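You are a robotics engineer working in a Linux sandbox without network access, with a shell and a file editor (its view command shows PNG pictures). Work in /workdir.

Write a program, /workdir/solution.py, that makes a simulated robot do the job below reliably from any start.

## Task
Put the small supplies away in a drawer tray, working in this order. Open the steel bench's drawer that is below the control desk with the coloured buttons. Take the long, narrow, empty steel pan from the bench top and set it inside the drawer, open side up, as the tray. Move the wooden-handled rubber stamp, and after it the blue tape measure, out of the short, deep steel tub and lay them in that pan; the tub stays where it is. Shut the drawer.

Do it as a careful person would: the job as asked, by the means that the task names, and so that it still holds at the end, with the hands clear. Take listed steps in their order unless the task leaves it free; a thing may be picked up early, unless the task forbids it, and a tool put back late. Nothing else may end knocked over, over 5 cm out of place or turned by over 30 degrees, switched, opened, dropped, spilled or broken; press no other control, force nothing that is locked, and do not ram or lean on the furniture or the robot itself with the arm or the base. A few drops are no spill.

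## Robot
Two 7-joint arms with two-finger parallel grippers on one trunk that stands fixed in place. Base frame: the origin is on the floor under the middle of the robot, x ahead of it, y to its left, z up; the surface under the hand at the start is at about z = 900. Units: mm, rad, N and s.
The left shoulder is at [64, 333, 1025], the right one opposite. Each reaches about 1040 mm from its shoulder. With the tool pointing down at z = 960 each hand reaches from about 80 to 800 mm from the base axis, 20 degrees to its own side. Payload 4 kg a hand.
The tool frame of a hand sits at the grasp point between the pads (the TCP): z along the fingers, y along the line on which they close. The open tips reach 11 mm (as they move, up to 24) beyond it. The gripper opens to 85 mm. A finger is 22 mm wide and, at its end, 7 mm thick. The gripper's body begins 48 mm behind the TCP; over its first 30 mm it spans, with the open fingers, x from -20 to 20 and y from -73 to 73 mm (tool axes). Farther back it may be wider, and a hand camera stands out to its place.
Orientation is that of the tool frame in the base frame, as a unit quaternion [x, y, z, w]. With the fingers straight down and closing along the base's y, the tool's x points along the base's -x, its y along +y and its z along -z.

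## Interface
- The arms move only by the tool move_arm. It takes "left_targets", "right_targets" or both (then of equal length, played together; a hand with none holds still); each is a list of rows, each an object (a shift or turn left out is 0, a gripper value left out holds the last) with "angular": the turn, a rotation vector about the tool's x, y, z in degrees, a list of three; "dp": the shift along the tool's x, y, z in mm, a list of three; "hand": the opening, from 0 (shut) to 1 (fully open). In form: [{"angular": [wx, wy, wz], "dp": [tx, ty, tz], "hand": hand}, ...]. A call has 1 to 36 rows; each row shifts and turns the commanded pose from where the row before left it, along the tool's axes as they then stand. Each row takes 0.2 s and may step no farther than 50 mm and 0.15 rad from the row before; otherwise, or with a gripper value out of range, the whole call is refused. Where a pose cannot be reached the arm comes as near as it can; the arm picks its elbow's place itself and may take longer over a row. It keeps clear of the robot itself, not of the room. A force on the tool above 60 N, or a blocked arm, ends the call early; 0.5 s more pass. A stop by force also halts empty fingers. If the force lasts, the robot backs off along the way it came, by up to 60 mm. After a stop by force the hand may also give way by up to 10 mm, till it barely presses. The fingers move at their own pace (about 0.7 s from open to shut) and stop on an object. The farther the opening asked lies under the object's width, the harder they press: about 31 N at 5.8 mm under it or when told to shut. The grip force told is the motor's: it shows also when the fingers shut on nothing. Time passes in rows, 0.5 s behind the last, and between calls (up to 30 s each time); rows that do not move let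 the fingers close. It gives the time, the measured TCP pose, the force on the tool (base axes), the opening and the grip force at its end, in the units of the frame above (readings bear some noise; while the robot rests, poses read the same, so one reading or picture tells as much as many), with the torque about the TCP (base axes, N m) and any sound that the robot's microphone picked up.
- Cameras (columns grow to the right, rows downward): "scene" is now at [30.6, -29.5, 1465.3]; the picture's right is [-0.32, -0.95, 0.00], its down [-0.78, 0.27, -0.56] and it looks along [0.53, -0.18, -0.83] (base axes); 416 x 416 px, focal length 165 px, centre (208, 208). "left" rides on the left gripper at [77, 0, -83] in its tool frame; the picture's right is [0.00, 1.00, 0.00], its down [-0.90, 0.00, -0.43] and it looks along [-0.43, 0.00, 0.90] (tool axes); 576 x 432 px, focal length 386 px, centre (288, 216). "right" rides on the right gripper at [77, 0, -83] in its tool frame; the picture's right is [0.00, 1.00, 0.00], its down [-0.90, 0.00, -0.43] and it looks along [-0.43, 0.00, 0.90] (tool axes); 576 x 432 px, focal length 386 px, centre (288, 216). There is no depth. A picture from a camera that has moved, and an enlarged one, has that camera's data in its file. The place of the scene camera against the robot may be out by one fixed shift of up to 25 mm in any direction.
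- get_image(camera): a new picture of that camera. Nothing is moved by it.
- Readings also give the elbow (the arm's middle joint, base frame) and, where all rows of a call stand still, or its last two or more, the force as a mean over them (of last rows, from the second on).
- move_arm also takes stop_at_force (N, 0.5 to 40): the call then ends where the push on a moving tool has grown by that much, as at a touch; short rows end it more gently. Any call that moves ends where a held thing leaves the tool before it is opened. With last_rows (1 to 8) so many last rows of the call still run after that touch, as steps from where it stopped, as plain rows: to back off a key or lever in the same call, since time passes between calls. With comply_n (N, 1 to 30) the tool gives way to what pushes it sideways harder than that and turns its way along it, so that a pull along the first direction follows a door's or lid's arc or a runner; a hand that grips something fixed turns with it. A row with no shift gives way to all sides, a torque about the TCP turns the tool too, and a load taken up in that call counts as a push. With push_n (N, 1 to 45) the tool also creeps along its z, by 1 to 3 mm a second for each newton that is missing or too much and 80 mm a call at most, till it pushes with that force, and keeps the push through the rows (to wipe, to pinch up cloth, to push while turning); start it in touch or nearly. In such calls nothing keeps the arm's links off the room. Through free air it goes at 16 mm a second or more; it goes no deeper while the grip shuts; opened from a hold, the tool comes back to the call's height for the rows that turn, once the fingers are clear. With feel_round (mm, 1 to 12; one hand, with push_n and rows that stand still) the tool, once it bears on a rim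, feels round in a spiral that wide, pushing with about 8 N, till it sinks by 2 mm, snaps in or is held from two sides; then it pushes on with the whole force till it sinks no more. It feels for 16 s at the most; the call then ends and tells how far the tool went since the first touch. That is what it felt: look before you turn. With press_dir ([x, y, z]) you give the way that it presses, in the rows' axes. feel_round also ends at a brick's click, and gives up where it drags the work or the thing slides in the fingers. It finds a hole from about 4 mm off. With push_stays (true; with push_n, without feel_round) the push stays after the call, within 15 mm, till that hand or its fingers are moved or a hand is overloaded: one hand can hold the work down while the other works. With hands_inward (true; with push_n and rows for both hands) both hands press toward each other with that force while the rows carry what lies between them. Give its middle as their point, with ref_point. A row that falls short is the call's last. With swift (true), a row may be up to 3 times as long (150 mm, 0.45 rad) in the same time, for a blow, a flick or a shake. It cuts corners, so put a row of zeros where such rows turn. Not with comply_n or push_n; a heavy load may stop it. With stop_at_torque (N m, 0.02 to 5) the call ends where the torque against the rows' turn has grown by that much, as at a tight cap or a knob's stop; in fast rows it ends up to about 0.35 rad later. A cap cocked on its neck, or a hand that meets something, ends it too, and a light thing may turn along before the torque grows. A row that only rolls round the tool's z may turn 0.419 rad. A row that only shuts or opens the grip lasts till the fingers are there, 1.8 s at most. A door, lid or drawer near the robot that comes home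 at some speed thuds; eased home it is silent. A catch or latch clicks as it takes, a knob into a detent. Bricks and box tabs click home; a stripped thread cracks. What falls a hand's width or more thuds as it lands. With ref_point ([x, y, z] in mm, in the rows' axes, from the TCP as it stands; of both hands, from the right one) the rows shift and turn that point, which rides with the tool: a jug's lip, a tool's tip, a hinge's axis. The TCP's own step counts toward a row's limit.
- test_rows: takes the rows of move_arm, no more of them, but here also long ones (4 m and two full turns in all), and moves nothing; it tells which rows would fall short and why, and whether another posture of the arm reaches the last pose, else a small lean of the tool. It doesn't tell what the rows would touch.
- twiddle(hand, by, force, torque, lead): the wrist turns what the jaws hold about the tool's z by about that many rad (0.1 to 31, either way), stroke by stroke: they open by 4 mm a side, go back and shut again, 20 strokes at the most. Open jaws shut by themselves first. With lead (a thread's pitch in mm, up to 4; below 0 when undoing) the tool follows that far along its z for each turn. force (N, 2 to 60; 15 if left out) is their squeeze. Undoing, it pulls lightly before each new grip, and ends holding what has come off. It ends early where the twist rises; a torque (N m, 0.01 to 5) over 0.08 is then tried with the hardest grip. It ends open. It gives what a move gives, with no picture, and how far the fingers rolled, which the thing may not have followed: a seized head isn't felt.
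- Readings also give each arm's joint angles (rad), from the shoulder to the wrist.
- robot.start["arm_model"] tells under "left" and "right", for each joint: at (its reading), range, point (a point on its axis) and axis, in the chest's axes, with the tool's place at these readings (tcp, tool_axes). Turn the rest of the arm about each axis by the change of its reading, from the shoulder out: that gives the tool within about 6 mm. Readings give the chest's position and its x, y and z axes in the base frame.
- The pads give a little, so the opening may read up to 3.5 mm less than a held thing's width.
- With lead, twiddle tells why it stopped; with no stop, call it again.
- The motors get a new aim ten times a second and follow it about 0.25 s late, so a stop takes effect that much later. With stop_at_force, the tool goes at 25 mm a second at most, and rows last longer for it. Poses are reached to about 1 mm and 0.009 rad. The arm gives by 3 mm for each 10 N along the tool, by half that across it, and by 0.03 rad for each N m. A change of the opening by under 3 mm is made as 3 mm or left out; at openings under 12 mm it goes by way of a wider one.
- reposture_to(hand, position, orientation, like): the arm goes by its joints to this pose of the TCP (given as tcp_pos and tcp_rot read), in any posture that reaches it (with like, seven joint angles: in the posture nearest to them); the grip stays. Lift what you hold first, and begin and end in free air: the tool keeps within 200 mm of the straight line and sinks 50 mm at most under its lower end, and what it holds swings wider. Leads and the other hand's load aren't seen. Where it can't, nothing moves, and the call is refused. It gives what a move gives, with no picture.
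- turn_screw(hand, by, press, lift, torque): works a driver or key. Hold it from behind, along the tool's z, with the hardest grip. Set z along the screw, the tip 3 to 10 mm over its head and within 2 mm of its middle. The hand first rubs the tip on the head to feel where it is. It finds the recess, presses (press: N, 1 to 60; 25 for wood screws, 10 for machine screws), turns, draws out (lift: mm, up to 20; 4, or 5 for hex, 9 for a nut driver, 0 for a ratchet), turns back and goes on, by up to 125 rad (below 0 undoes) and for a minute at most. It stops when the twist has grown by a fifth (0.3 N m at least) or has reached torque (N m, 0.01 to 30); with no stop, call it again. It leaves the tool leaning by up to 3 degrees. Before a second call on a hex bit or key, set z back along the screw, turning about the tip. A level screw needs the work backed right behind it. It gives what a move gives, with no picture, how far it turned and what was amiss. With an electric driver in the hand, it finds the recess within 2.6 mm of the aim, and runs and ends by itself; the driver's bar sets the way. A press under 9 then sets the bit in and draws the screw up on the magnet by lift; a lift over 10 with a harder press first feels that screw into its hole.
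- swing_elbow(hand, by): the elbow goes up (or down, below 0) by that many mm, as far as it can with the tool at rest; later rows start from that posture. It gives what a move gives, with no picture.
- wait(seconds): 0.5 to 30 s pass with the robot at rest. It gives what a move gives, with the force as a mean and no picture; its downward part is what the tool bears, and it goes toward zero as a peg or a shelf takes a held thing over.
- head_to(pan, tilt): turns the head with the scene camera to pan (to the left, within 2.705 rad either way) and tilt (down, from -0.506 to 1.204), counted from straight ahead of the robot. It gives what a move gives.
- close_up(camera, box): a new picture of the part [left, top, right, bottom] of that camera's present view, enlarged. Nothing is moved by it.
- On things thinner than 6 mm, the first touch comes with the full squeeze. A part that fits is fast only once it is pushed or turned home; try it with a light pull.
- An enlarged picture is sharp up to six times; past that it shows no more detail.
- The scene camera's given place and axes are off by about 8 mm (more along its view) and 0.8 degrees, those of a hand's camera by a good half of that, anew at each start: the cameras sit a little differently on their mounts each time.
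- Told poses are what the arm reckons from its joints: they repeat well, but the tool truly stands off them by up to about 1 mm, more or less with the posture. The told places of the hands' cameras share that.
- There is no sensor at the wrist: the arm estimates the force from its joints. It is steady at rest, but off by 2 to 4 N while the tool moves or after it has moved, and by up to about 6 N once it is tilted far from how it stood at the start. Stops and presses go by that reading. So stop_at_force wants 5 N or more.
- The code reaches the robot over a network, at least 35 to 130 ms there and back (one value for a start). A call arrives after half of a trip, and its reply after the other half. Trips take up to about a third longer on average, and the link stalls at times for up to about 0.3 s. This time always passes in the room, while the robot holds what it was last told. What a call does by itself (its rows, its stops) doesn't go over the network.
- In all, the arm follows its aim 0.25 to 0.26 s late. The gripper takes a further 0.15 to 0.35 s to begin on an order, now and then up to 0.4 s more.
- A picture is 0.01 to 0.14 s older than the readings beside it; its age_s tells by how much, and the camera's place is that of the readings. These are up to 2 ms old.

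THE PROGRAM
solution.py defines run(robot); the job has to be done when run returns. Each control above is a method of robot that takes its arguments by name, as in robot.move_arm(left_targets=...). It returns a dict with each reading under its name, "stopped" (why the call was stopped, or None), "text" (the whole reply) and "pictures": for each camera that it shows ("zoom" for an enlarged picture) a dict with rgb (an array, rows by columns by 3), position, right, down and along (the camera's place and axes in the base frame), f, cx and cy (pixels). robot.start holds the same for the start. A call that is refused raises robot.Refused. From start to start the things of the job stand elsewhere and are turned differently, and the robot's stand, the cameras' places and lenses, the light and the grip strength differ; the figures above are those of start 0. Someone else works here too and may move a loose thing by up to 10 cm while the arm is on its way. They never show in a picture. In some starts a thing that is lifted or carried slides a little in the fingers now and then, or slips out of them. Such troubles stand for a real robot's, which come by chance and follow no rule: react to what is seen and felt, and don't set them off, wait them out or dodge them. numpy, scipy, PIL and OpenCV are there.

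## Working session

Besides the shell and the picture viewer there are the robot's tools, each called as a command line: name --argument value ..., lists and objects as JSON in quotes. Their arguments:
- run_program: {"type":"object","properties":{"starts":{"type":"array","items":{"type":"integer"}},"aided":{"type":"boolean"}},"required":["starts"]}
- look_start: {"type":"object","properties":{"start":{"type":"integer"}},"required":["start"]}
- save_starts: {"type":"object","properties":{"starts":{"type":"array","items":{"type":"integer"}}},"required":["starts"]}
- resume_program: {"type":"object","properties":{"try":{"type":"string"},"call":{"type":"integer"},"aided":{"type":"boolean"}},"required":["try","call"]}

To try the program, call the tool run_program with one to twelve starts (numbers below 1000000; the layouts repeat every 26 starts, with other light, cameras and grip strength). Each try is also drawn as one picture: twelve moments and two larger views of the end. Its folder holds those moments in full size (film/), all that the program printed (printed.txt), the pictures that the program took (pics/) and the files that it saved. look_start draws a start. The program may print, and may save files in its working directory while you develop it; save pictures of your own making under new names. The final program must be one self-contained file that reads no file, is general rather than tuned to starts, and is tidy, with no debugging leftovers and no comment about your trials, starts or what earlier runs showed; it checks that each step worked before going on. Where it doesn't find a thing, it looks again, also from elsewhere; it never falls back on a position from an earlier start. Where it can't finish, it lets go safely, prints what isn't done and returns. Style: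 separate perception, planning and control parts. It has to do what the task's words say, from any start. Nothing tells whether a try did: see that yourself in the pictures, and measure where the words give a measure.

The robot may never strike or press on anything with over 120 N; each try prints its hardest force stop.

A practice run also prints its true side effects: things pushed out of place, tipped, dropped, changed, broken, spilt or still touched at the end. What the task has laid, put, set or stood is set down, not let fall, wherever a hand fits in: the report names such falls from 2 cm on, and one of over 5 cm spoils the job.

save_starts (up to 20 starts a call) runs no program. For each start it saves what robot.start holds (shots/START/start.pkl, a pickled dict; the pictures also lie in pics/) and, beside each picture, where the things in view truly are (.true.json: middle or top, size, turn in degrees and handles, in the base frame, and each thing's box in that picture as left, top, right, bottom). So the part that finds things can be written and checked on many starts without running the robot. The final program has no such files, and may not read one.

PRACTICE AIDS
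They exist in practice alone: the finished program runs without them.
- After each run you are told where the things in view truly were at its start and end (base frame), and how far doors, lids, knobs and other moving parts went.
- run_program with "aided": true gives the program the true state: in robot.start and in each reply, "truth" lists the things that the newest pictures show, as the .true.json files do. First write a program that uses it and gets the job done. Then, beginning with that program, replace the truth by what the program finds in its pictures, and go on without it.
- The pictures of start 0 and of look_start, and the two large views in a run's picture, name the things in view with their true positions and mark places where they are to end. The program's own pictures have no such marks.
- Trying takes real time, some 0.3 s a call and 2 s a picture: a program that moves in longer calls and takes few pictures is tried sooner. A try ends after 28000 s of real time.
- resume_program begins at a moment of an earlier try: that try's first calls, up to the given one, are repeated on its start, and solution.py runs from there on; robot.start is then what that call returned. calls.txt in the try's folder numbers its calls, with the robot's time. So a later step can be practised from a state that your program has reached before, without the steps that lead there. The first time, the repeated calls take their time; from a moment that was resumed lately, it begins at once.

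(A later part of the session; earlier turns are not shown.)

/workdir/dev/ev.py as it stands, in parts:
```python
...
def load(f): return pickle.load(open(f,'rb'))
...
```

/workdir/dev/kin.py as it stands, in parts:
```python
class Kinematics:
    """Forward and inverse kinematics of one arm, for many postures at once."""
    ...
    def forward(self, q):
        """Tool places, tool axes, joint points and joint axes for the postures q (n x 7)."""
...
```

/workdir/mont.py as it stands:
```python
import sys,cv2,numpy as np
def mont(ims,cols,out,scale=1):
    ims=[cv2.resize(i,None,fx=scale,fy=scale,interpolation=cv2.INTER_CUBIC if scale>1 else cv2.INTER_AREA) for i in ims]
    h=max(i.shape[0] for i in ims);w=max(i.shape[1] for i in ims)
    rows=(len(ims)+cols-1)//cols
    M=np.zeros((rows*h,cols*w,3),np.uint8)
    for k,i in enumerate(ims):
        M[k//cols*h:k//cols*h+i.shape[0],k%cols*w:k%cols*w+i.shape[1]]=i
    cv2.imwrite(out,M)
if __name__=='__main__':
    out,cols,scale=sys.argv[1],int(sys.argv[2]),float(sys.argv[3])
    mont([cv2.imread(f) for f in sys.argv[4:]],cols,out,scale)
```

```bash
cd /workdir && cat dev/kin.py dev/ev.py dev/xlib.py; cat dev/t.py 2>/dev/null
```

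```text
class Kinematics:
    """Forward and inverse kinematics of one arm, for many postures at once."""

    def __init__(self, start, side):
        model = start['arm_model'][side]
        chest, axes = np.array(start['chest position']), np.array(start['chest axes'])
        self.at = np.array(model['at'])
        self.low, self.high = np.array(model['range']).T
        self.points = chest + np.array(model['point']) @ axes
        self.axes = np.array([unit(a) for a in np.array(model['axis']) @ axes])
        self.tcp = chest + np.array(model['tcp']) @ axes
        self.tool = Rot.from_matrix((np.array(model['tool_axes']) @ axes).T).as_matrix()
        self.skew = np.array([np.cross(np.eye(3), a) for a in self.axes])
        self.skew2 = self.skew @ self.skew

    def forward(self, q):
        """Tool places, tool axes, joint points and joint axes for the postures q (n x 7)."""
        turn = np.atleast_2d(q) - self.at
        count = len(turn)
        rot, shift = np.tile(np.eye(3), (count, 1, 1)), np.zeros((count, 3))
        points, axes = np.empty((count, 7, 3)), np.empty((count, 7, 3))
        for j in range(7):
            points[:, j] = rot @ self.points[j] + shift
            axes[:, j] = rot @ self.axes[j]
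            angle = turn[:, j, None, None]
            rot = rot @ (np.eye(3) + np.sin(angle) * self.skew[j] + (1 - np.cos(angle)) * self.skew2[j])
            shift = points[:, j] - rot @ self.points[j]
        return rot @ self.tcp + shift, rot @ self.tool, points, axes

    def solve(self, q, place, rot, rounds=40, margin=0.0):
        """Damped least squares from the postures q; gives the postures and which of them arrived."""
        q = np.array(np.atleast_2d(q), float)
        for step in range(rounds + 1):
            now, now_rot, points, axes = self.forward(q)
            error = np.hstack([(place - now) / 300, Rot.from_matrix(rot @ now_rot.transpose(0, 2, 1)).as_rotvec()])
            size = np.linalg.norm(error, axis=1)
            if step == rounds or size.max() < 1e-3:
                return q, size < 4e-3
            jac = np.concatenate([np.cross(axes, now[:, None] - points) / 300, axes], axis=2)
            for _ in range(2):
                gram = jac.transpose(0, 2, 1) @ jac + (1e-4 + 0.05 * size[:, None, None] ** 2) * np.eye(6)
                change = (jac @ np.linalg.solve(gram, error[..., None]))[..., 0]
                stuck = ((q <= self.low + margin) & (change < 0)) | ((q >= self.high - margin) & (change > 0))
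                if not stuck.any():
                    break
                jac = jac * ~stuck[..., None]
            change *= np.minimum(1, 0.5 / np.maximum(np.abs(change).max(axis=1, keepdims=True), 1e-9))
            q = np.clip(q + change, self.low + margin, self.high - margin)
import pickle,glob,json,sys,time
for f in ('p0_common','p1_perception'): exec(open(f'/workdir/dev/{f}.py').read())
sys.path.insert(0,'/workdir'); from mont import mont
def load(f): return pickle.load(open(f,'rb'))
def truths(s):
    T={}
    for k in range(s%26,32,26):
        for f in glob.glob(f'/workdir/shots/{k}/pics/*.true.json'):
            for t in json.load(open(f))['things']: T[t['name']]=t
    return T
def bench_true(s):
    d=truths(s)['stationery drawer']; n=unit(d['axis']); return upright(*d['handles'][0][:2],0,np.arctan2(n[1],n[0])-np.pi/2)
def handpic(shot,state,side,mount):
    told=np.array([shot['right'],shot['down'],shot['along']]); tool=pose(Rotation.from_matrix(told.T@CAMERA_AXES).as_matrix(),state[side+'_tcp_pos'])
    return Picture(shot,to_base(tool,mount[0]),mount[1]@tool[:3,:3].T,tool,state[side+'_gripper_width'])
def err(a,b,per=2*np.pi):
    return np.round([*to_local(b,a[:3,3])[:2],np.degrees((yaw_of(a)-yaw_of(b)+per/2)%per-per/2)],1)
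def topview(p,frame,z,ra,rb,res,lines=(),edges=False):
    A,B=np.meshgrid(np.arange(*ra,res),np.arange(*rb,res)); uv=p.project(to_base(frame,np.stack([A,B,A*0+z],-1))).astype(np.float32)
    im=cv2.remap(p.rgb[...,::-1],uv[...,0],uv[...,1],cv2.INTER_LINEAR)
    if edges:
        q=to_local(frame,p.on_level(p.edges[0],z+frame[2,3]))
        for (x,y,_),w in zip(q,p.edges[2]):
            i,j=int(round((x-ra[0])/res)),int(round((y-rb[0])/res))
            if 0<=i<im.shape[1] and 0<=j<im.shape[0]: im[j,i]=(0,int(255*min(w,1)),255-int(255*min(w,1)))
    for l in lines:
        for x,y,_ in resample(l,6)[0]: cv2.circle(im,(int(round((x-ra[0])/res)),int(round((y-rb[0])/res))),1,(255,0,255),-1)
    return im
def draw(p,frame,lines,im=None,col=(255,0,255)):
    im=p.rgb[...,::-1].copy() if im is None else im
    for l in lines:
        for q in p.project(to_base(frame,resample(l,5)[0])): cv2.circle(im,tuple(int(round(v)) for v in np.clip(q,-1e4,1e4)),1,col,-1)
    return im
def drawsup(p,sup,frame,im=None,col=(0,255,0)):
    im=p.rgb[...,::-1].copy() if im is None else im
    for c,k in sup.parts:
        if k!=LABEL: cv2.polylines(im,[cv2.convexHull(np.clip(p.project(to_base(frame,c))*8,-1e5,1e5).astype(np.int32))],True,col,1,cv2.LINE_AA,3)
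    return im
def crop(p,im,spot,mm=90,px=230):
    z=(spot-p.place)@p.axes[2]/p.focal*px/(2*mm); o=px/2-z*p.project(spot)
    return cv2.warpAffine(im,np.column_stack([z*np.eye(2),o]),(px,px))
import numpy as np, pickle, cv2
from scipy.spatial.transform import Rotation as Rot
Z=np.array([0,0,1.])
def unit(v):
    v=np.asarray(v,float); return v/np.linalg.norm(v)
def frame(z,y):
    z=unit(z); y=unit(np.asarray(y,float)-z*np.dot(y,z)); return np.column_stack([np.cross(y,z),y,z])
def down(yaw,tilt=0,tdir=None):
    """yaw: heading of -x tool (deg)"""
    a=np.radians(yaw); R=frame(-Z,[-np.sin(a),np.cos(a),0])
    if tilt:
        t=np.radians(yaw if tdir is None else tdir)
        R=Rot.from_rotvec(np.radians(tilt)*np.array([np.sin(t),-np.cos(t),0])).as_matrix()@R
    return R
class X:
    def __init__(s,robot):
        s.r=robot; s.last=dict(robot.start); s.n=0; s.truth={}; s.note(robot.start); s.shots=[]
    def note(s,r):
        s.last.update(r)
        for t in r.get('truth',[]) or []:
            if isinstance(t,dict): s.truth[t['name']]=t
        return r
    def pose(s,h):
        return np.array(s.last[h+'_tcp_pos']),Rot.from_quat(s.last[h+'_tcp_rot']).as_matrix()
    def rows(s,h,p,R,step=40,astep=0.13,grip=None):
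        p0,R0=s.pose(h); R=R0 if R is None else R
        rv=Rot.from_matrix(R0.T@R).as_rotvec(); d=np.asarray(p,float)-p0
        n=max(1,int(np.ceil(max(np.linalg.norm(d)/step,np.linalg.norm(rv)/astep))))
        out=[]
        for i in range(n):
            Ri=R0@Rot.from_rotvec(rv*i/n).as_matrix()
            row={'dp':(Ri.T@d/n).tolist(),'angular':np.degrees(rv/n).tolist()}
            if grip is not None: row['hand']=grip/85
            out.append(row)
        return out
    def go(s,h,p,R=None,step=40,grip=None,**kw):
        rows=s.rows(h,p,R,step,grip=grip)
        for i in range(0,len(rows),36):
            r=s.note(s.r.move_arm(**{h+'_targets':rows[i:i+36]},**kw))
            if r['stopped']: break
        q,Q=s.pose(h)
        if r['stopped'] or np.linalg.norm(q-p)>4: print(h,'go',np.round(p),'err',np.round(q-p,1),'rot',0 if R is None else round(Rot.from_matrix(Q.T@R).magnitude(),3),'F',r[h+'_force'],'w',r[h+'_gripper_width'],'q',r[h+'_joint angles'],'t',r['t'],r['stopped'])
        return r
    def grip(s,h,w):
        r=s.note(s.r.move_arm(**{h+'_targets':[{'hand':w/85}]}))
        print(h,'grip',w,r[h+'_gripper_width'],r[h+'_grasp_force'],r[h+'_force'],r['t']); return r
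    def shot(s,c,name='',box=None):
        r=s.note(s.r.get_image(camera=c) if box is None else s.r.close_up(camera=c,box=box))
        p=r['pictures'][c if box is None else 'zoom']
        d=dict(p); d['cam']=c; d['truth']=r.get('truth'); d['state']={k:v for k,v in s.last.items() if k not in('pictures','truth','text')}
        pickle.dump(d,open(f'x{s.n:02d}_{name}.pkl','wb')); cv2.imwrite(f'x{s.n:02d}_{name}.png',p['rgb'][...,::-1]); s.n+=1
        return p
```

```bash
cd /workdir && cat t.py; cat dev/e3.py; ls runs/*/ | head -150; python3 - <<'E'
import json
print(json.dumps(json.load(open('/workdir/shots/1/pics/000_scene.true.json')))[:5000])
E
```

```text
exec(open('dev/ev.py').read())
ims=[]
for run,s,sets in(('010_start2',2,[[0,1],[0],[1]]),('007_start3',3,[[6,7],[7]]),('004_start0',0,[[3,4]])):
    st=load(f'shots/{s}/start.pkl'); P=[load(f) for f in sorted(glob.glob(f'runs/{run}/x*.pkl'))]; M=find_mount([st['pictures']['right']],85.1); T=truths(s)
    c=np.array(T['scrap tub']['centre']); spots=np.array([c+[x,y,-36] for x in range(-150,151,6) for y in range(-150,151,6)])
    for ks in sets:
        pics=[handpic(P[k],P[k]['state'],'right',M) for k in ks]
        for sup,nm in((STAMP,'rubber stamp'),(TAPE,'tape measure')):
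            t=time.time(); r=find_supply(pics,sup,spots); tr=upright(*T[nm]['centre'][:2],904,np.radians(T[nm]['yaw']))
            print(s,ks,nm,err(r.frame,tr),round(r.frame[2,3],1),round(r.frame[2,2],2),round(r.score,2),round(time.time()-t,1))
            p=pics[-1]; m=sup.middle(r.frame); ims.append(crop(p,drawsup(p,sup,r.frame),m))
            cm=np.dstack([p.colour('blue'),p.colour('dark')*.4,p.colour('wood')]); ims.append(crop(p,(cm*255).astype(np.uint8),m))
mont(ims,8,'v/a.png')
for s in(0,):
    P=[load(f) for f in sorted(glob.glob(f'runs/004_start0/x*.pkl'))]
    for k in(0,1,2):
        p=Picture(P[k]); d=find_desk(p); print(None if d is None else err(d,bench_true(0)),{c:[to_local(bench_true(0),x)[:2].round().tolist() for _,x in blobs(p,c,6,110)][:3] for c in DESK_BUTTONS} if k==2 else '')
def run(robot):
    x=X(robot); K={s:Kinematics(robot.start,s) for s in('left','right')}
    def grip(w):
        r=x.note(robot.move_arm(right_targets=[{'hand':w/85}])); return r
    def aim(c,t,up):
        a=unit(np.array(t)-c); d=unit(-np.array(up)+a*np.dot(up,a)); r=np.cross(d,a)
        R=np.column_stack([r,d,a])@np.array([[0,1,0],[-.9025,0,-.4307],[-.4307,0,.9025]]); return np.array(c)-R@[77,0,-83],R
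    S=np.array(x.truth['rubber stamp']['centre']); T=np.array(x.truth['tape measure']['centre'])
    posture(x,K,'left',[(np.array([450,450,1150.]),down(45))])
    P=np.array([560,-40,1050.]); u=unit([1,1,0]); n=unit([-1,1,0])
    R=down(225,20,45); z=R[:,2]
    posture(x,K,'right',[(S+Z*22-z*150,R),(S+Z*22,R),(S+Z*130,R),(P,R)]); x.shot('right','tub'); x.go('right',T+Z*22-z*150); x.shot('right','tub')
    x.go('right',P,down(225)); grip(42)
    posture(x,K,'left',[aim(P+u*330+Z*40,P+Z*40,-Z)]); x.shot('left','front',[144,60,432,276])
    posture(x,K,'left',[aim(P+n*330+Z*40,P+Z*60,-Z)]); x.shot('left','side')
    x.go('right',S+Z*22-z*100,R); x.go('right',S+Z*22); print(grip(0)['right_gripper_width']); x.go('right',S+Z*130); x.go('right',P,R); x.shot('left','stamp',[188,100,388,250]); 
    x.go('right',P-n*200-u*100,R); x.go('right',P-n*200-u*100-Z*87,R); grip(42); x.go('right',P-n*200-u*100+Z*50,R)
    G=T+Z*20
    x.go('right',G-z*100,R); x.go('right',G,step=10);x.shot('right','tape'); r=grip(0); print(r['right_gripper_width'],r['right_force']); x.go('right',G+Z*130); x.go('right',P,R); x.shot('left','tape',[188,100,388,250])
    posture(x,K,'left',[aim(P+u*330+Z*40,P+Z*40,-Z)]); x.shot('left','tape',[188,60,388,210])
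runs/003_start1/:
pics

runs/004_start0/:
calls.txt
film
film.png
pics
printed.txt
solution.py
x00_scene.pkl
x00_scene.png
x01_zoom.pkl
x01_zoom.png
x02_zoom.pkl
x02_zoom.png
x03_top.pkl
x03_top.png
x04_top.pkl
x04_top.png
x05_front.pkl
x05_front.png
x06_front.pkl
x06_front.png
x07_front.pkl
x07_front.png
x08_front.pkl
x08_front.png

runs/005_start5/:
calls.txt
film
film.png
pics
printed.txt
solution.py
x00_hand.pkl
x00_hand.png
x01_hand.pkl
x01_hand.png
x02_stand.pkl
x02_stand.png
x03_pre.pkl
x03_pre.png
x04_at.pkl
x04_at.png
x05_at.pkl
x05_at.png
x06_pull.pkl
x06_pull.png
x07_in.pkl
x07_in.png
x08_in.pkl
x08_in.png
x09_in.pkl
x09_in.png
x10_open.pkl
x10_open.png
x11_open.pkl
x11_open.png

runs/006_start1/:
calls.txt
film
film.png
pics
printed.txt
solution.py
x00_pan.pkl
x00_pan.png
x01_pan.pkl
x01_pan.png
x02_held.pkl
x02_held.png
x03_pan.pkl
x03_pan.png
x04_pan.pkl
x04_pan.png
x05_pan.pkl
x05_pan.png
x06_held.pkl
x06_held.png
x07_pan.pkl
x07_pan.png
x08_pan.pkl
x08_pan.png
x09_pan.pkl
x09_pan.png
x10_held.pkl
x10_held.png
x11_pan.pkl
x11_pan.png
x12_pan.pkl
x12_pan.png
x13_pan.pkl
x13_pan.png
x14_held.pkl
x14_held.png
x15_pan.pkl
x15_pan.png

runs/007_start3/:
calls.txt
film
film.png
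pics
printed.txt
solution.py
x00_held.pkl
x00_held.png
x01_held.pkl
x01_held.png
x02_held.pkl
x02_held.png
x03_held.pkl
x03_held.png
x04_held.pkl
x04_held.png
x05_held.pkl
x05_held.png
x06_obj.pkl
x06_obj.png
x07_obj.pkl
x07_obj.png
x08_obj.pkl
x08_obj.png
x09_objz.pkl
x09_objz.png
x10_obj.pkl
x10_obj.png
x11_obj.pkl
x11_obj.png
x12_objz.pkl
x12_objz.png

runs/008_start2/:
calls.txt
film
film.png
pics
printed.txt
solution.py

runs/009_start2/:
calls.txt
film
film.png
pics
printed.txt
solution.py
{"time_s": 0.0, "things": [{"name": "stationery drawer", "centre": [662.0, -280.0, 771.0], "handles": [[528.0, -146.0, 790.0]], "moves": "slides", "axis": [-0.71, 0.71, 0.0], "now": 0.0, "shut_open": [0.0, 380.0], "box": [130, 177, 243, 226]}, {"name": "small steel pan", "centre": [500.0, -340.0, 932.0], "size": [265.0, 162.0, 65.0], "yaw": -122.0, "tilt": 0, "foot_top_z": [900.0, 965.0], "box": [189, 154, 259, 193]}, {"name": "rubber stamp", "centre": [803.0, -138.0, 943.0], "size": [62.0, 32.0, 78.0], "yaw": -135.0, "tilt": 0, "foot_top_z": [904.0, 982.0], "handles": [[803.0, -138.0, 965.0]], "box": [150, 136, 163, 153]}, {"name": "small pan", "top": [500.0, -340.0, 904.0], "size": [210.0, 107.0], "yaw": -122.0}, {"name": "tape measure", "centre": [753.0, -88.0, 937.0], "size": [72.0, 32.0, 67.0], "yaw": -135.0, "tilt": 1, "foot_top_z": [904.0, 971.0], "box": [138, 145, 155, 154]}, {"name": "front flap of the packing case", "centre": [504.0, -652.0, 1141.0], "handles": [[496.0, -644.0, 1205.0]], "moves": "turns", "axis": [-0.71, -0.71, 0.0], "pivot": [513.0, -662.0, 1066.0], "now": 100.0, "shut_open": [0.0, 125.0], "box": [277, 83, 364, 133]}, {"name": "left flap of the packing case", "centre": [741.0, -652.0, 1137.0], "handles": [[749.0, -644.0, 1201.0]], "moves": "turns", "axis":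 [-0.71, 0.71, 0.0], "pivot": [731.0, -662.0, 1062.0], "now": 100.0, "shut_open": [0.0, 125.0], "box": [259, 53, 274, 110]}, {"name": "packing case", "centre": [622.0, -771.0, 980.0], "size": [312.0, 312.0, 160.0], "yaw": -135.0, "tilt": 0, "foot_top_z": [900.0, 1060.0], "box": [250, 120, 338, 167]}, {"name": "scrap tub", "centre": [778.0, -113.0, 940.0], "size": [200.0, 176.0, 80.0], "yaw": -135.0, "tilt": 0, "foot_top_z": [900.0, 980.0], "box": [120, 127, 176, 167]}, {"name": "emergency stop", "centre": [831.0, -585.0, 991.0], "handles": [[829.0, -583.0, 996.0]], "moves": "slides", "axis": [0.3, -0.3, -0.91], "now": 0.0, "shut_open": [0.0, 9.0], "box": [233, 107, 241, 117]}]}
```

View /workdir/start0/pics/000_scene.png

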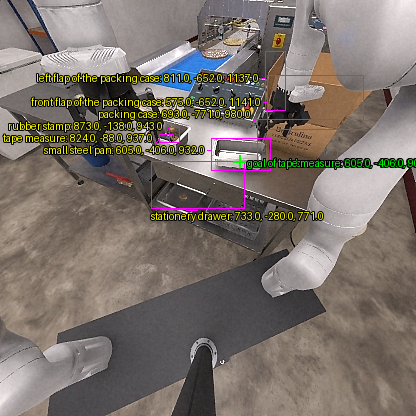

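```bash
cd /workdir && sed -i "s/c=np.array(T\['scrap tub'\]\['centre'\])/c=(np.array(T['rubber stamp']['centre'])+T['tape measure']['centre'])\/2/" t.py && python3 t.py
```

```text
2 [0, 1] rubber stamp [   1.4   -0.  -180. ] 904.0 1.0 0.59 0.5
2 [0, 1] tape measure [34.7  3.7  3.3] 939.0 0.0 0.36 0.6
2 [0] rubber stamp [   2.5    1.1 -179.4] 904.0 1.0 0.55 0.3
2 [0] tape measure [1.6 1.8 3.9] 904.0 1.0 0.42 0.4
2 [1] rubber stamp [  0.7   0.7 176.1] 904.0 1.0 0.64 0.3
2 [1] tape measure [ 2.6  3.5 -2.4] 904.0 1.0 0.45 0.4
3 [6, 7] rubber stamp [  -0.    -1.4 -175.9] 904.0 1.0 0.64 0.6
3 [6, 7] tape measure [ 1.2 -0.  -2.4] 904.0 1.0 0.28 0.8
3 [7] rubber stamp [-9.2 -2.1  0.4] 904.0 1.0 0.6 0.3
3 [7] tape measure [28.2 -4.2 89.6] 920.5 0.0 0.23 0.4
0 [3, 4] rubber stamp [ -1.6  -2.3 -22.5] 939.2 -0.29 0.58 0.7
0 [3, 4] tape measure [ -41.5  -12.2 -168.5] 939.0 0.0 0.24 0.8
[53.8 -8.3 -4.1] 
[53.  -7.1 -3.9] 
[49.1 -7.  -3.5] {'green': [[308.0, -554.0], [-13.0, -969.0]], 'red': [[-55.0, -600.0], [237.0, -553.0], [195.0, -966.0]], 'blue': [[168.0, -555.0], [16.0, -941.0], [33.0, -1007.0]], 'yellow': [[-76.0, -535.0]]}
```

View /workdir/v/a.png

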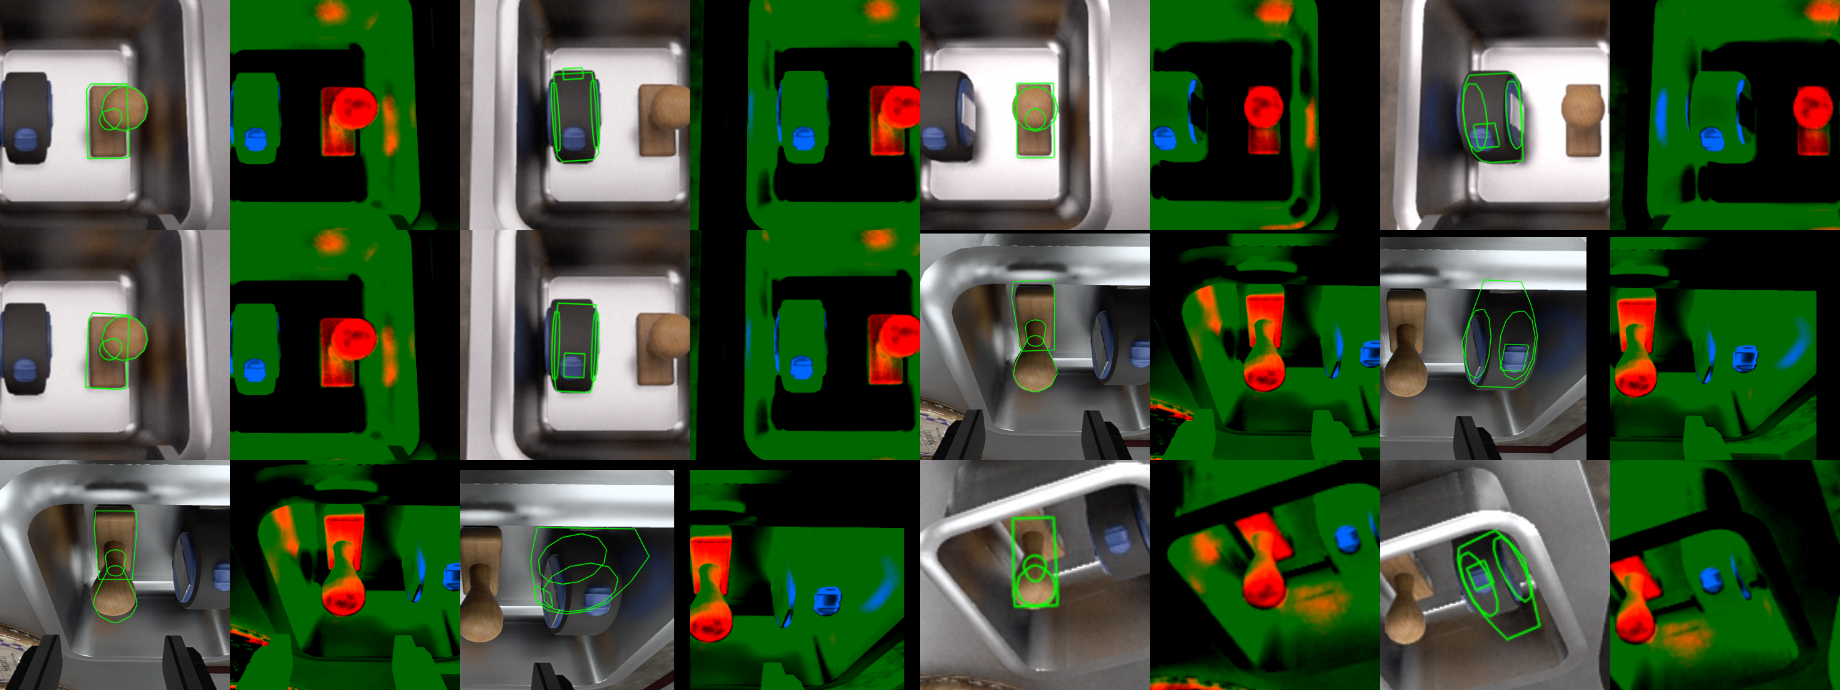

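View /workdir/runs/004_start0/x02_zoom.png

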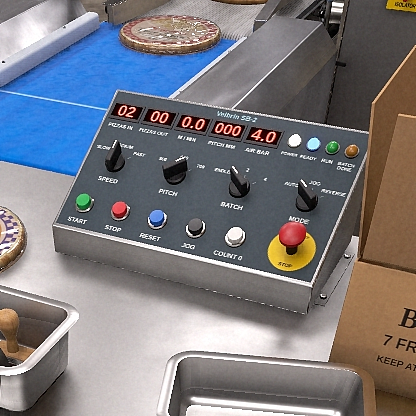

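```bash
cd /workdir && cat > t2.py <<'E'
exec(open('dev/ev.py').read()); Rot=Rotation
exec(open('dev/kin.py').read())
np.set_printoptions(precision=2,suppress=True,linewidth=200)
st=load('shots/0/start.pkl')
for side in SIDES:
    K=Kinematics(st,side); print(K.low,K.high); p,R,pts,ax=K.forward(np.zeros(7)); print(np.hstack([pts[0],ax[0]]),p,R[0].round(2).tolist())
    p,R,pts,ax=K.forward(st[side+'_joint angles']); print(pts[0][3],st[side+'_elbow'],p,st[side+'_tcp_pos'])
for s in range(0,26,2):
    st=load(f'shots/{s}/start.pkl'); print(s,st['left_tcp_pos'],st['right_tcp_pos'],st['left_joint angles'],st['right_joint angles'],st['head pan, tilt'],st['left_gripper_width'])
E
python3 t2.py; cat runs/010_start2/calls.txt | cut -c1-150 | head -50; cat dev/post.py; ls runs/005_start5/film
```

```text
[-3.05 -2.2  -3.05  0.03 -3.05 -2.04 -3.05] [3.05 2.2  3.05 2.53 3.05 2.04 3.05]
[[  59.93  329.91  896.4     0.      0.     -1.  ]
 [  59.98  335.27 1024.8    -0.      1.      0.  ]
 [  59.93  341.72 1235.18    0.     -0.      1.  ]
 [  60.    335.29 1445.56   -0.      1.      0.  ]
 [  60.02  328.87 1653.97    0.     -0.      1.  ]
 [  59.97  328.76 1759.87   -0.      1.      0.  ]
 [  60.03  328.55 1927.37    0.     -0.      1.  ]] [[  60.1   328.6  2069.37]] [[-1.0, 0.0, 0.0], [-0.0, -1.0, -0.0], [0.0, -0.0, 1.0]]
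[ 171.02  192.85 1406.85] [171.1, 193.1, 1406.8] [[ 376.23    2.55 1241.89]] [376.2, 2.7, 1241.5]
[-3.05 -2.2  -3.05  0.03 -3.05 -2.04 -3.05] [3.05 2.2  3.05 2.53 3.05 2.04 3.05]
[[  60.07 -330.09  896.4     0.      0.      1.  ]
 [  60.01 -335.47 1024.8    -0.      1.      0.  ]
 [  60.05 -341.87 1235.18   -0.     -0.     -1.  ]
 [  60.06 -335.41 1445.6    -0.      1.      0.  ]
 [  60.09 -329.1  1654.05    0.      0.     -1.  ]
 [  60.12 -328.94 1759.93   -0.      1.      0.  ]
 [  60.13 -328.77 1927.33   -0.      0.     -1.  ]] [[  60.15 -328.73 2069.43]] [[-1.0, 0.0, 0.0], [-0.0, -1.0, -0.0], [0.0, -0.0, 1.0]]
[ 170.9  -292.76 1429.11] [171.0, -293.0, 1429.2] [[ 451.88 -433.9  1121.15]] [452.5, -433.5, 1121.3]
0 [376.2, 2.7, 1241.5] [452.5, -433.5, 1121.3] [0.922, 0.428, 0.283, 0.674, -0.131, 2.049, 2.417] [0.391, 0.269, 0.897, 1.391, -0.209, 1.58, -2.653] [-0.328, 0.972] 85.1
2 [360.9, 105.6, 1148.7] [302.3, -223.7, 1236.4] [0.442, 0.157, -0.239, 1.363, 0.037, 1.627, 2.466] [1.532, -0.178, 0.874, 1.34, 0.145, 1.913, 2.525] [-0.295, 0.908] 85.2
4 [372.8, 49.9, 1207.7] [376.2, -263.7, 1197.8] [0.723, 0.286, -0.007, 0.998, 0.002, 1.857, 2.412] [2.023, -0.281, 1.419, 1.365, 0.288, 1.813, 2.609] [-0.405, 0.92] 85.2
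6 [418.4, 190.3, 1121.0] [439.5, -136.4, 1120.9] [-0.284, 0.262, -0.873, 1.41, 0.199, 1.56, 2.569] [0.101, 0.314, -0.538, 1.288, 0.157, 1.581, 2.525] [0.094, 0.709] 85.2
8 [372.8, 51.4, 1206.2] [377.7, -261.4, 1183.8] [0.712, 0.281, -0.019, 1.011, 0.005, 1.85, 2.412] [2.018, -0.29, 1.414, 1.412, 0.293, 1.768, 2.59] [-0.311, 0.855] 85.3
10 [459.6, -26.1, 1166.5] [355.4, -411.2, 1161.6] [0.693, 0.606, -0.094, 0.628, 0.056, 1.909, 2.389] [-2.042, -0.202, -1.436, 1.478, -0.202, 1.689, -2.555] [-0.45, 0.869] 85.2
12 [453.6, 78.1, 1121.5] [301.4, -225.6, 1236.2] [0.401, 0.387, -0.272, 1.147, 0.103, 1.618, 2.491] [1.48, -0.175, 0.84, 1.346, 0.138, 1.911, 2.539] [-0.288, 0.97] 85.2
14 [540.1, 60.4, 1121.0] [365.8, -278.8, 1168.6] [0.429, 0.627, -0.208, 0.75, 0.124, 1.773, 2.566] [1.84, -0.302, 1.274, 1.501, 0.291, 1.723, 2.608] [-0.307, 0.939] 85.1
16 [455.4, 65.1, 1151.0] [468.8, -417.3, 1121.6] [0.494, 0.412, -0.169, 1.007, 0.07, 1.726, 2.503] [0.588, 0.396, 1.246, 1.36, -0.379, 1.639, -2.541] [-0.408, 1.0] 85.2
18 [450.4, 92.2, 1121.5] [312.2, -209.9, 1218.9] [0.346, 0.367, -0.316, 1.183, 0.112, 1.607, 2.503] [1.527, -0.143, 0.906, 1.382, 0.115, 1.845, 2.548] [-0.325, 0.908] 85.3
20 [409.7, 209.3, 1121.3] [349.3, -140.3, 1164.9] [-0.353, 0.215, -0.862, 1.452, 0.162, 1.546, 2.639] [0.569, 0.08, -0.007, 1.395, 0.0, 1.67, 2.562] [0.072, 0.78] 85.1
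22 [359.3, 113.6, 1159.3] [412.1, -204.5, 1146.2] [0.55, 0.136, -0.087, 1.349, 0.012, 1.656, 2.505] [-0.391, 0.253, -0.977, 1.358, 0.209, 1.637, 2.583] [-0.304, 0.944] 85.2
24 [374.0, -42.6, 1121.4] [394.5, -375.0, 1169.1] [0.841, 0.426, -0.049, 1.073, 0.021, 1.642, 2.258] [1.129, 0.312, 1.747, 1.435, -0.311, 1.751, -2.574] [-0.522, 0.92] 85.1
1 3.1 s reposture_to
2 8.9 s reposture_to
3 9.0 s get_image
4 10.0 s move_arm
5 10.1 s get_image
6 12.0 s move_arm
7 14.4 s move_arm
8 21.5 s reposture_to
9 21.6 s get_image
10 24.8 s move_arm
11 24.9 s close_up
12 28.2 s move_arm
13 29.8 s move_arm
14 31.0 s move_arm
15 32.9 s move_arm
16 34.2 s move_arm
17 36.2 s move_arm
18 36.3 s close_up
19 38.1 s move_arm
20 39.2 s move_arm
21 40.4 s move_arm
22 41.8 s move_arm
23 43.6 s move_arm
24 46.2 s move_arm
25 46.3 s get_image
26 47.5 s move_arm
27 48.7 s move_arm
28 50.9 s move_arm
29 50.9 s close_up
30 54.9 s move_arm
31 55.0 s close_up
def posture(x,K,h,poses,seed=0):
    k=K[h]; q0=np.array(x.last[h+'_joint angles']); rng=np.random.default_rng(seed)
    q,ok=k.solve(rng.uniform(k.low,k.high,(600,7)),*poses[0],margin=0.1); q=q[ok]; s=q.copy(); m=np.minimum(q-k.low,k.high-q).min(1); el=k.forward(q)[2][:,3,2]
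    for (p0,R0),(p,R) in zip(poses,poses[1:]):
        rv=Rot.from_matrix(R0.T@R).as_rotvec()
        for t in np.linspace(0,1,12)[1:]:
            q,ok=k.solve(q,p0+t*(p-p0),R0@Rot.from_rotvec(rv*t).as_matrix(),rounds=8)
            q,s,m,el=q[ok],s[ok],m[ok],el[ok]; m=np.minimum(m,np.minimum(q-k.low,k.high-q).min(1)); el=np.minimum(el,k.forward(q)[2][:,3,2])
    c=np.abs(s-q0).sum(1)*0.2-3*np.minimum(m,0.4)-el/100; i=c.argmin(); print('posture',s[i].round(2),m[i],el[i])
    r=x.note(x.r.reposture_to(hand=h,position=list(map(float,poses[0][0])),orientation=Rot.from_matrix(poses[0][1]).as_quat().tolist(),like=s[i].tolist()))
    print('  ->',r[h+'_joint angles'],r[h+'_tcp_pos'],r['t'],r['stopped'])
00_0s.png
01_18s.png
02_30s.png
03_35s.png
04_54s.png
05_59s.png
06_66s.png
07_72s.png
08_77s.png
09_85s.png
10_85s.png
11_85s.png
```

View /workdir/runs/005_start5/film.png

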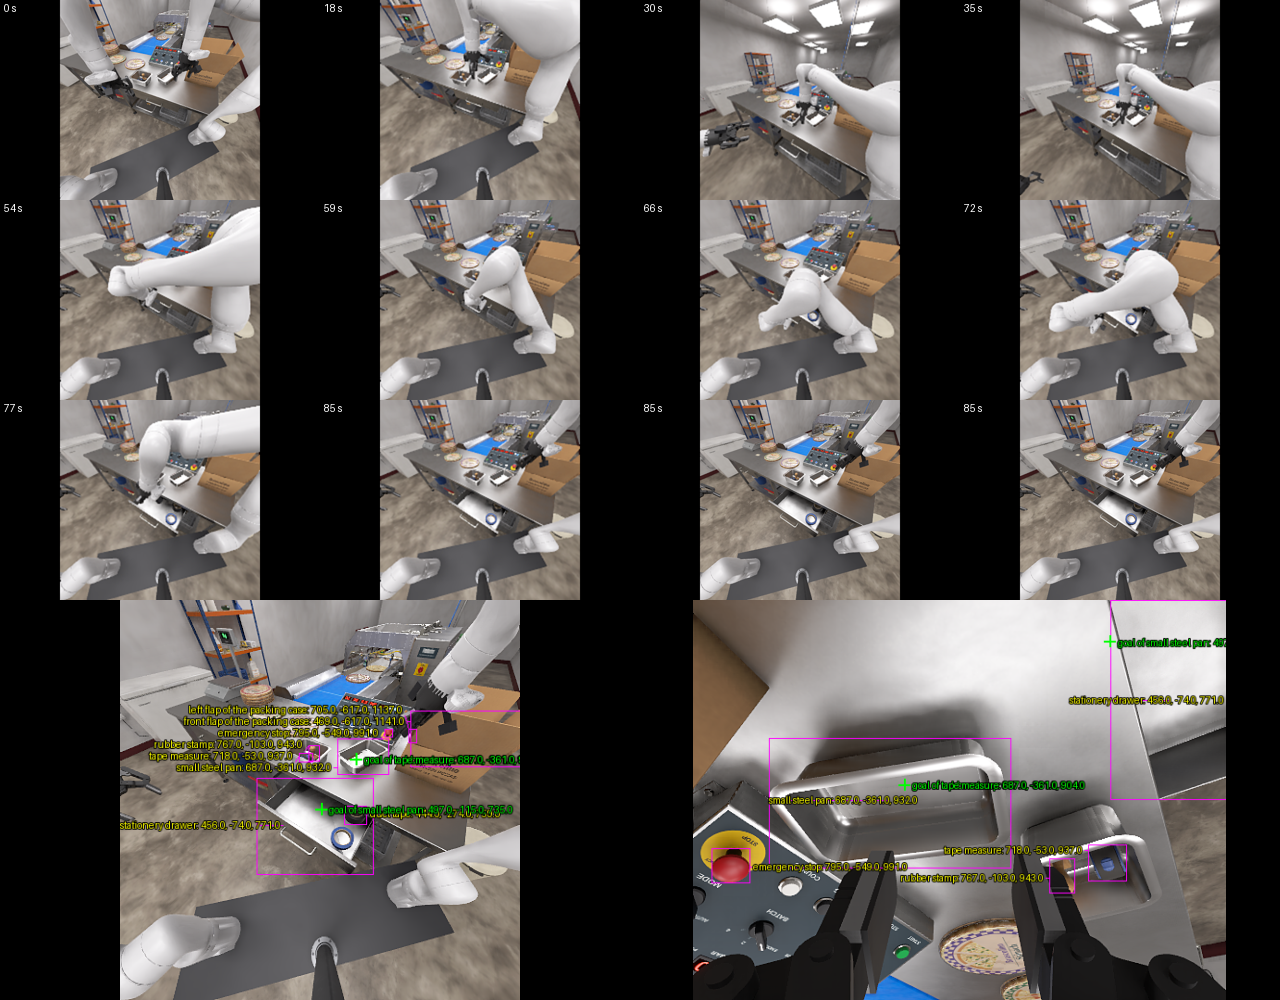

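```bash
cd /workdir && python3 mont.py v/a.png 3 1 runs/005_start5/x06_pull.png runs/005_start5/x07_in.png runs/005_start5/x08_in.png runs/005_start5/x09_in.png runs/005_start5/x10_open.png runs/005_start5/x11_open.png; grep -h -o '"name": "[^"]*"' shots/*/pics/*.true.json | sort | uniq -c
```

```text
      6 "name": "emergency stop"
     75 "name": "front flap of the packing case"
      9 "name": "left flap of the packing case"
     12 "name": "packing case"
      3 "name": "right flap of the packing case"
     96 "name": "rubber stamp"
     57 "name": "scrap tub"
     93 "name": "small pan"
     96 "name": "small steel pan"
     96 "name": "stationery drawer"
     93 "name": "tape measure"
```

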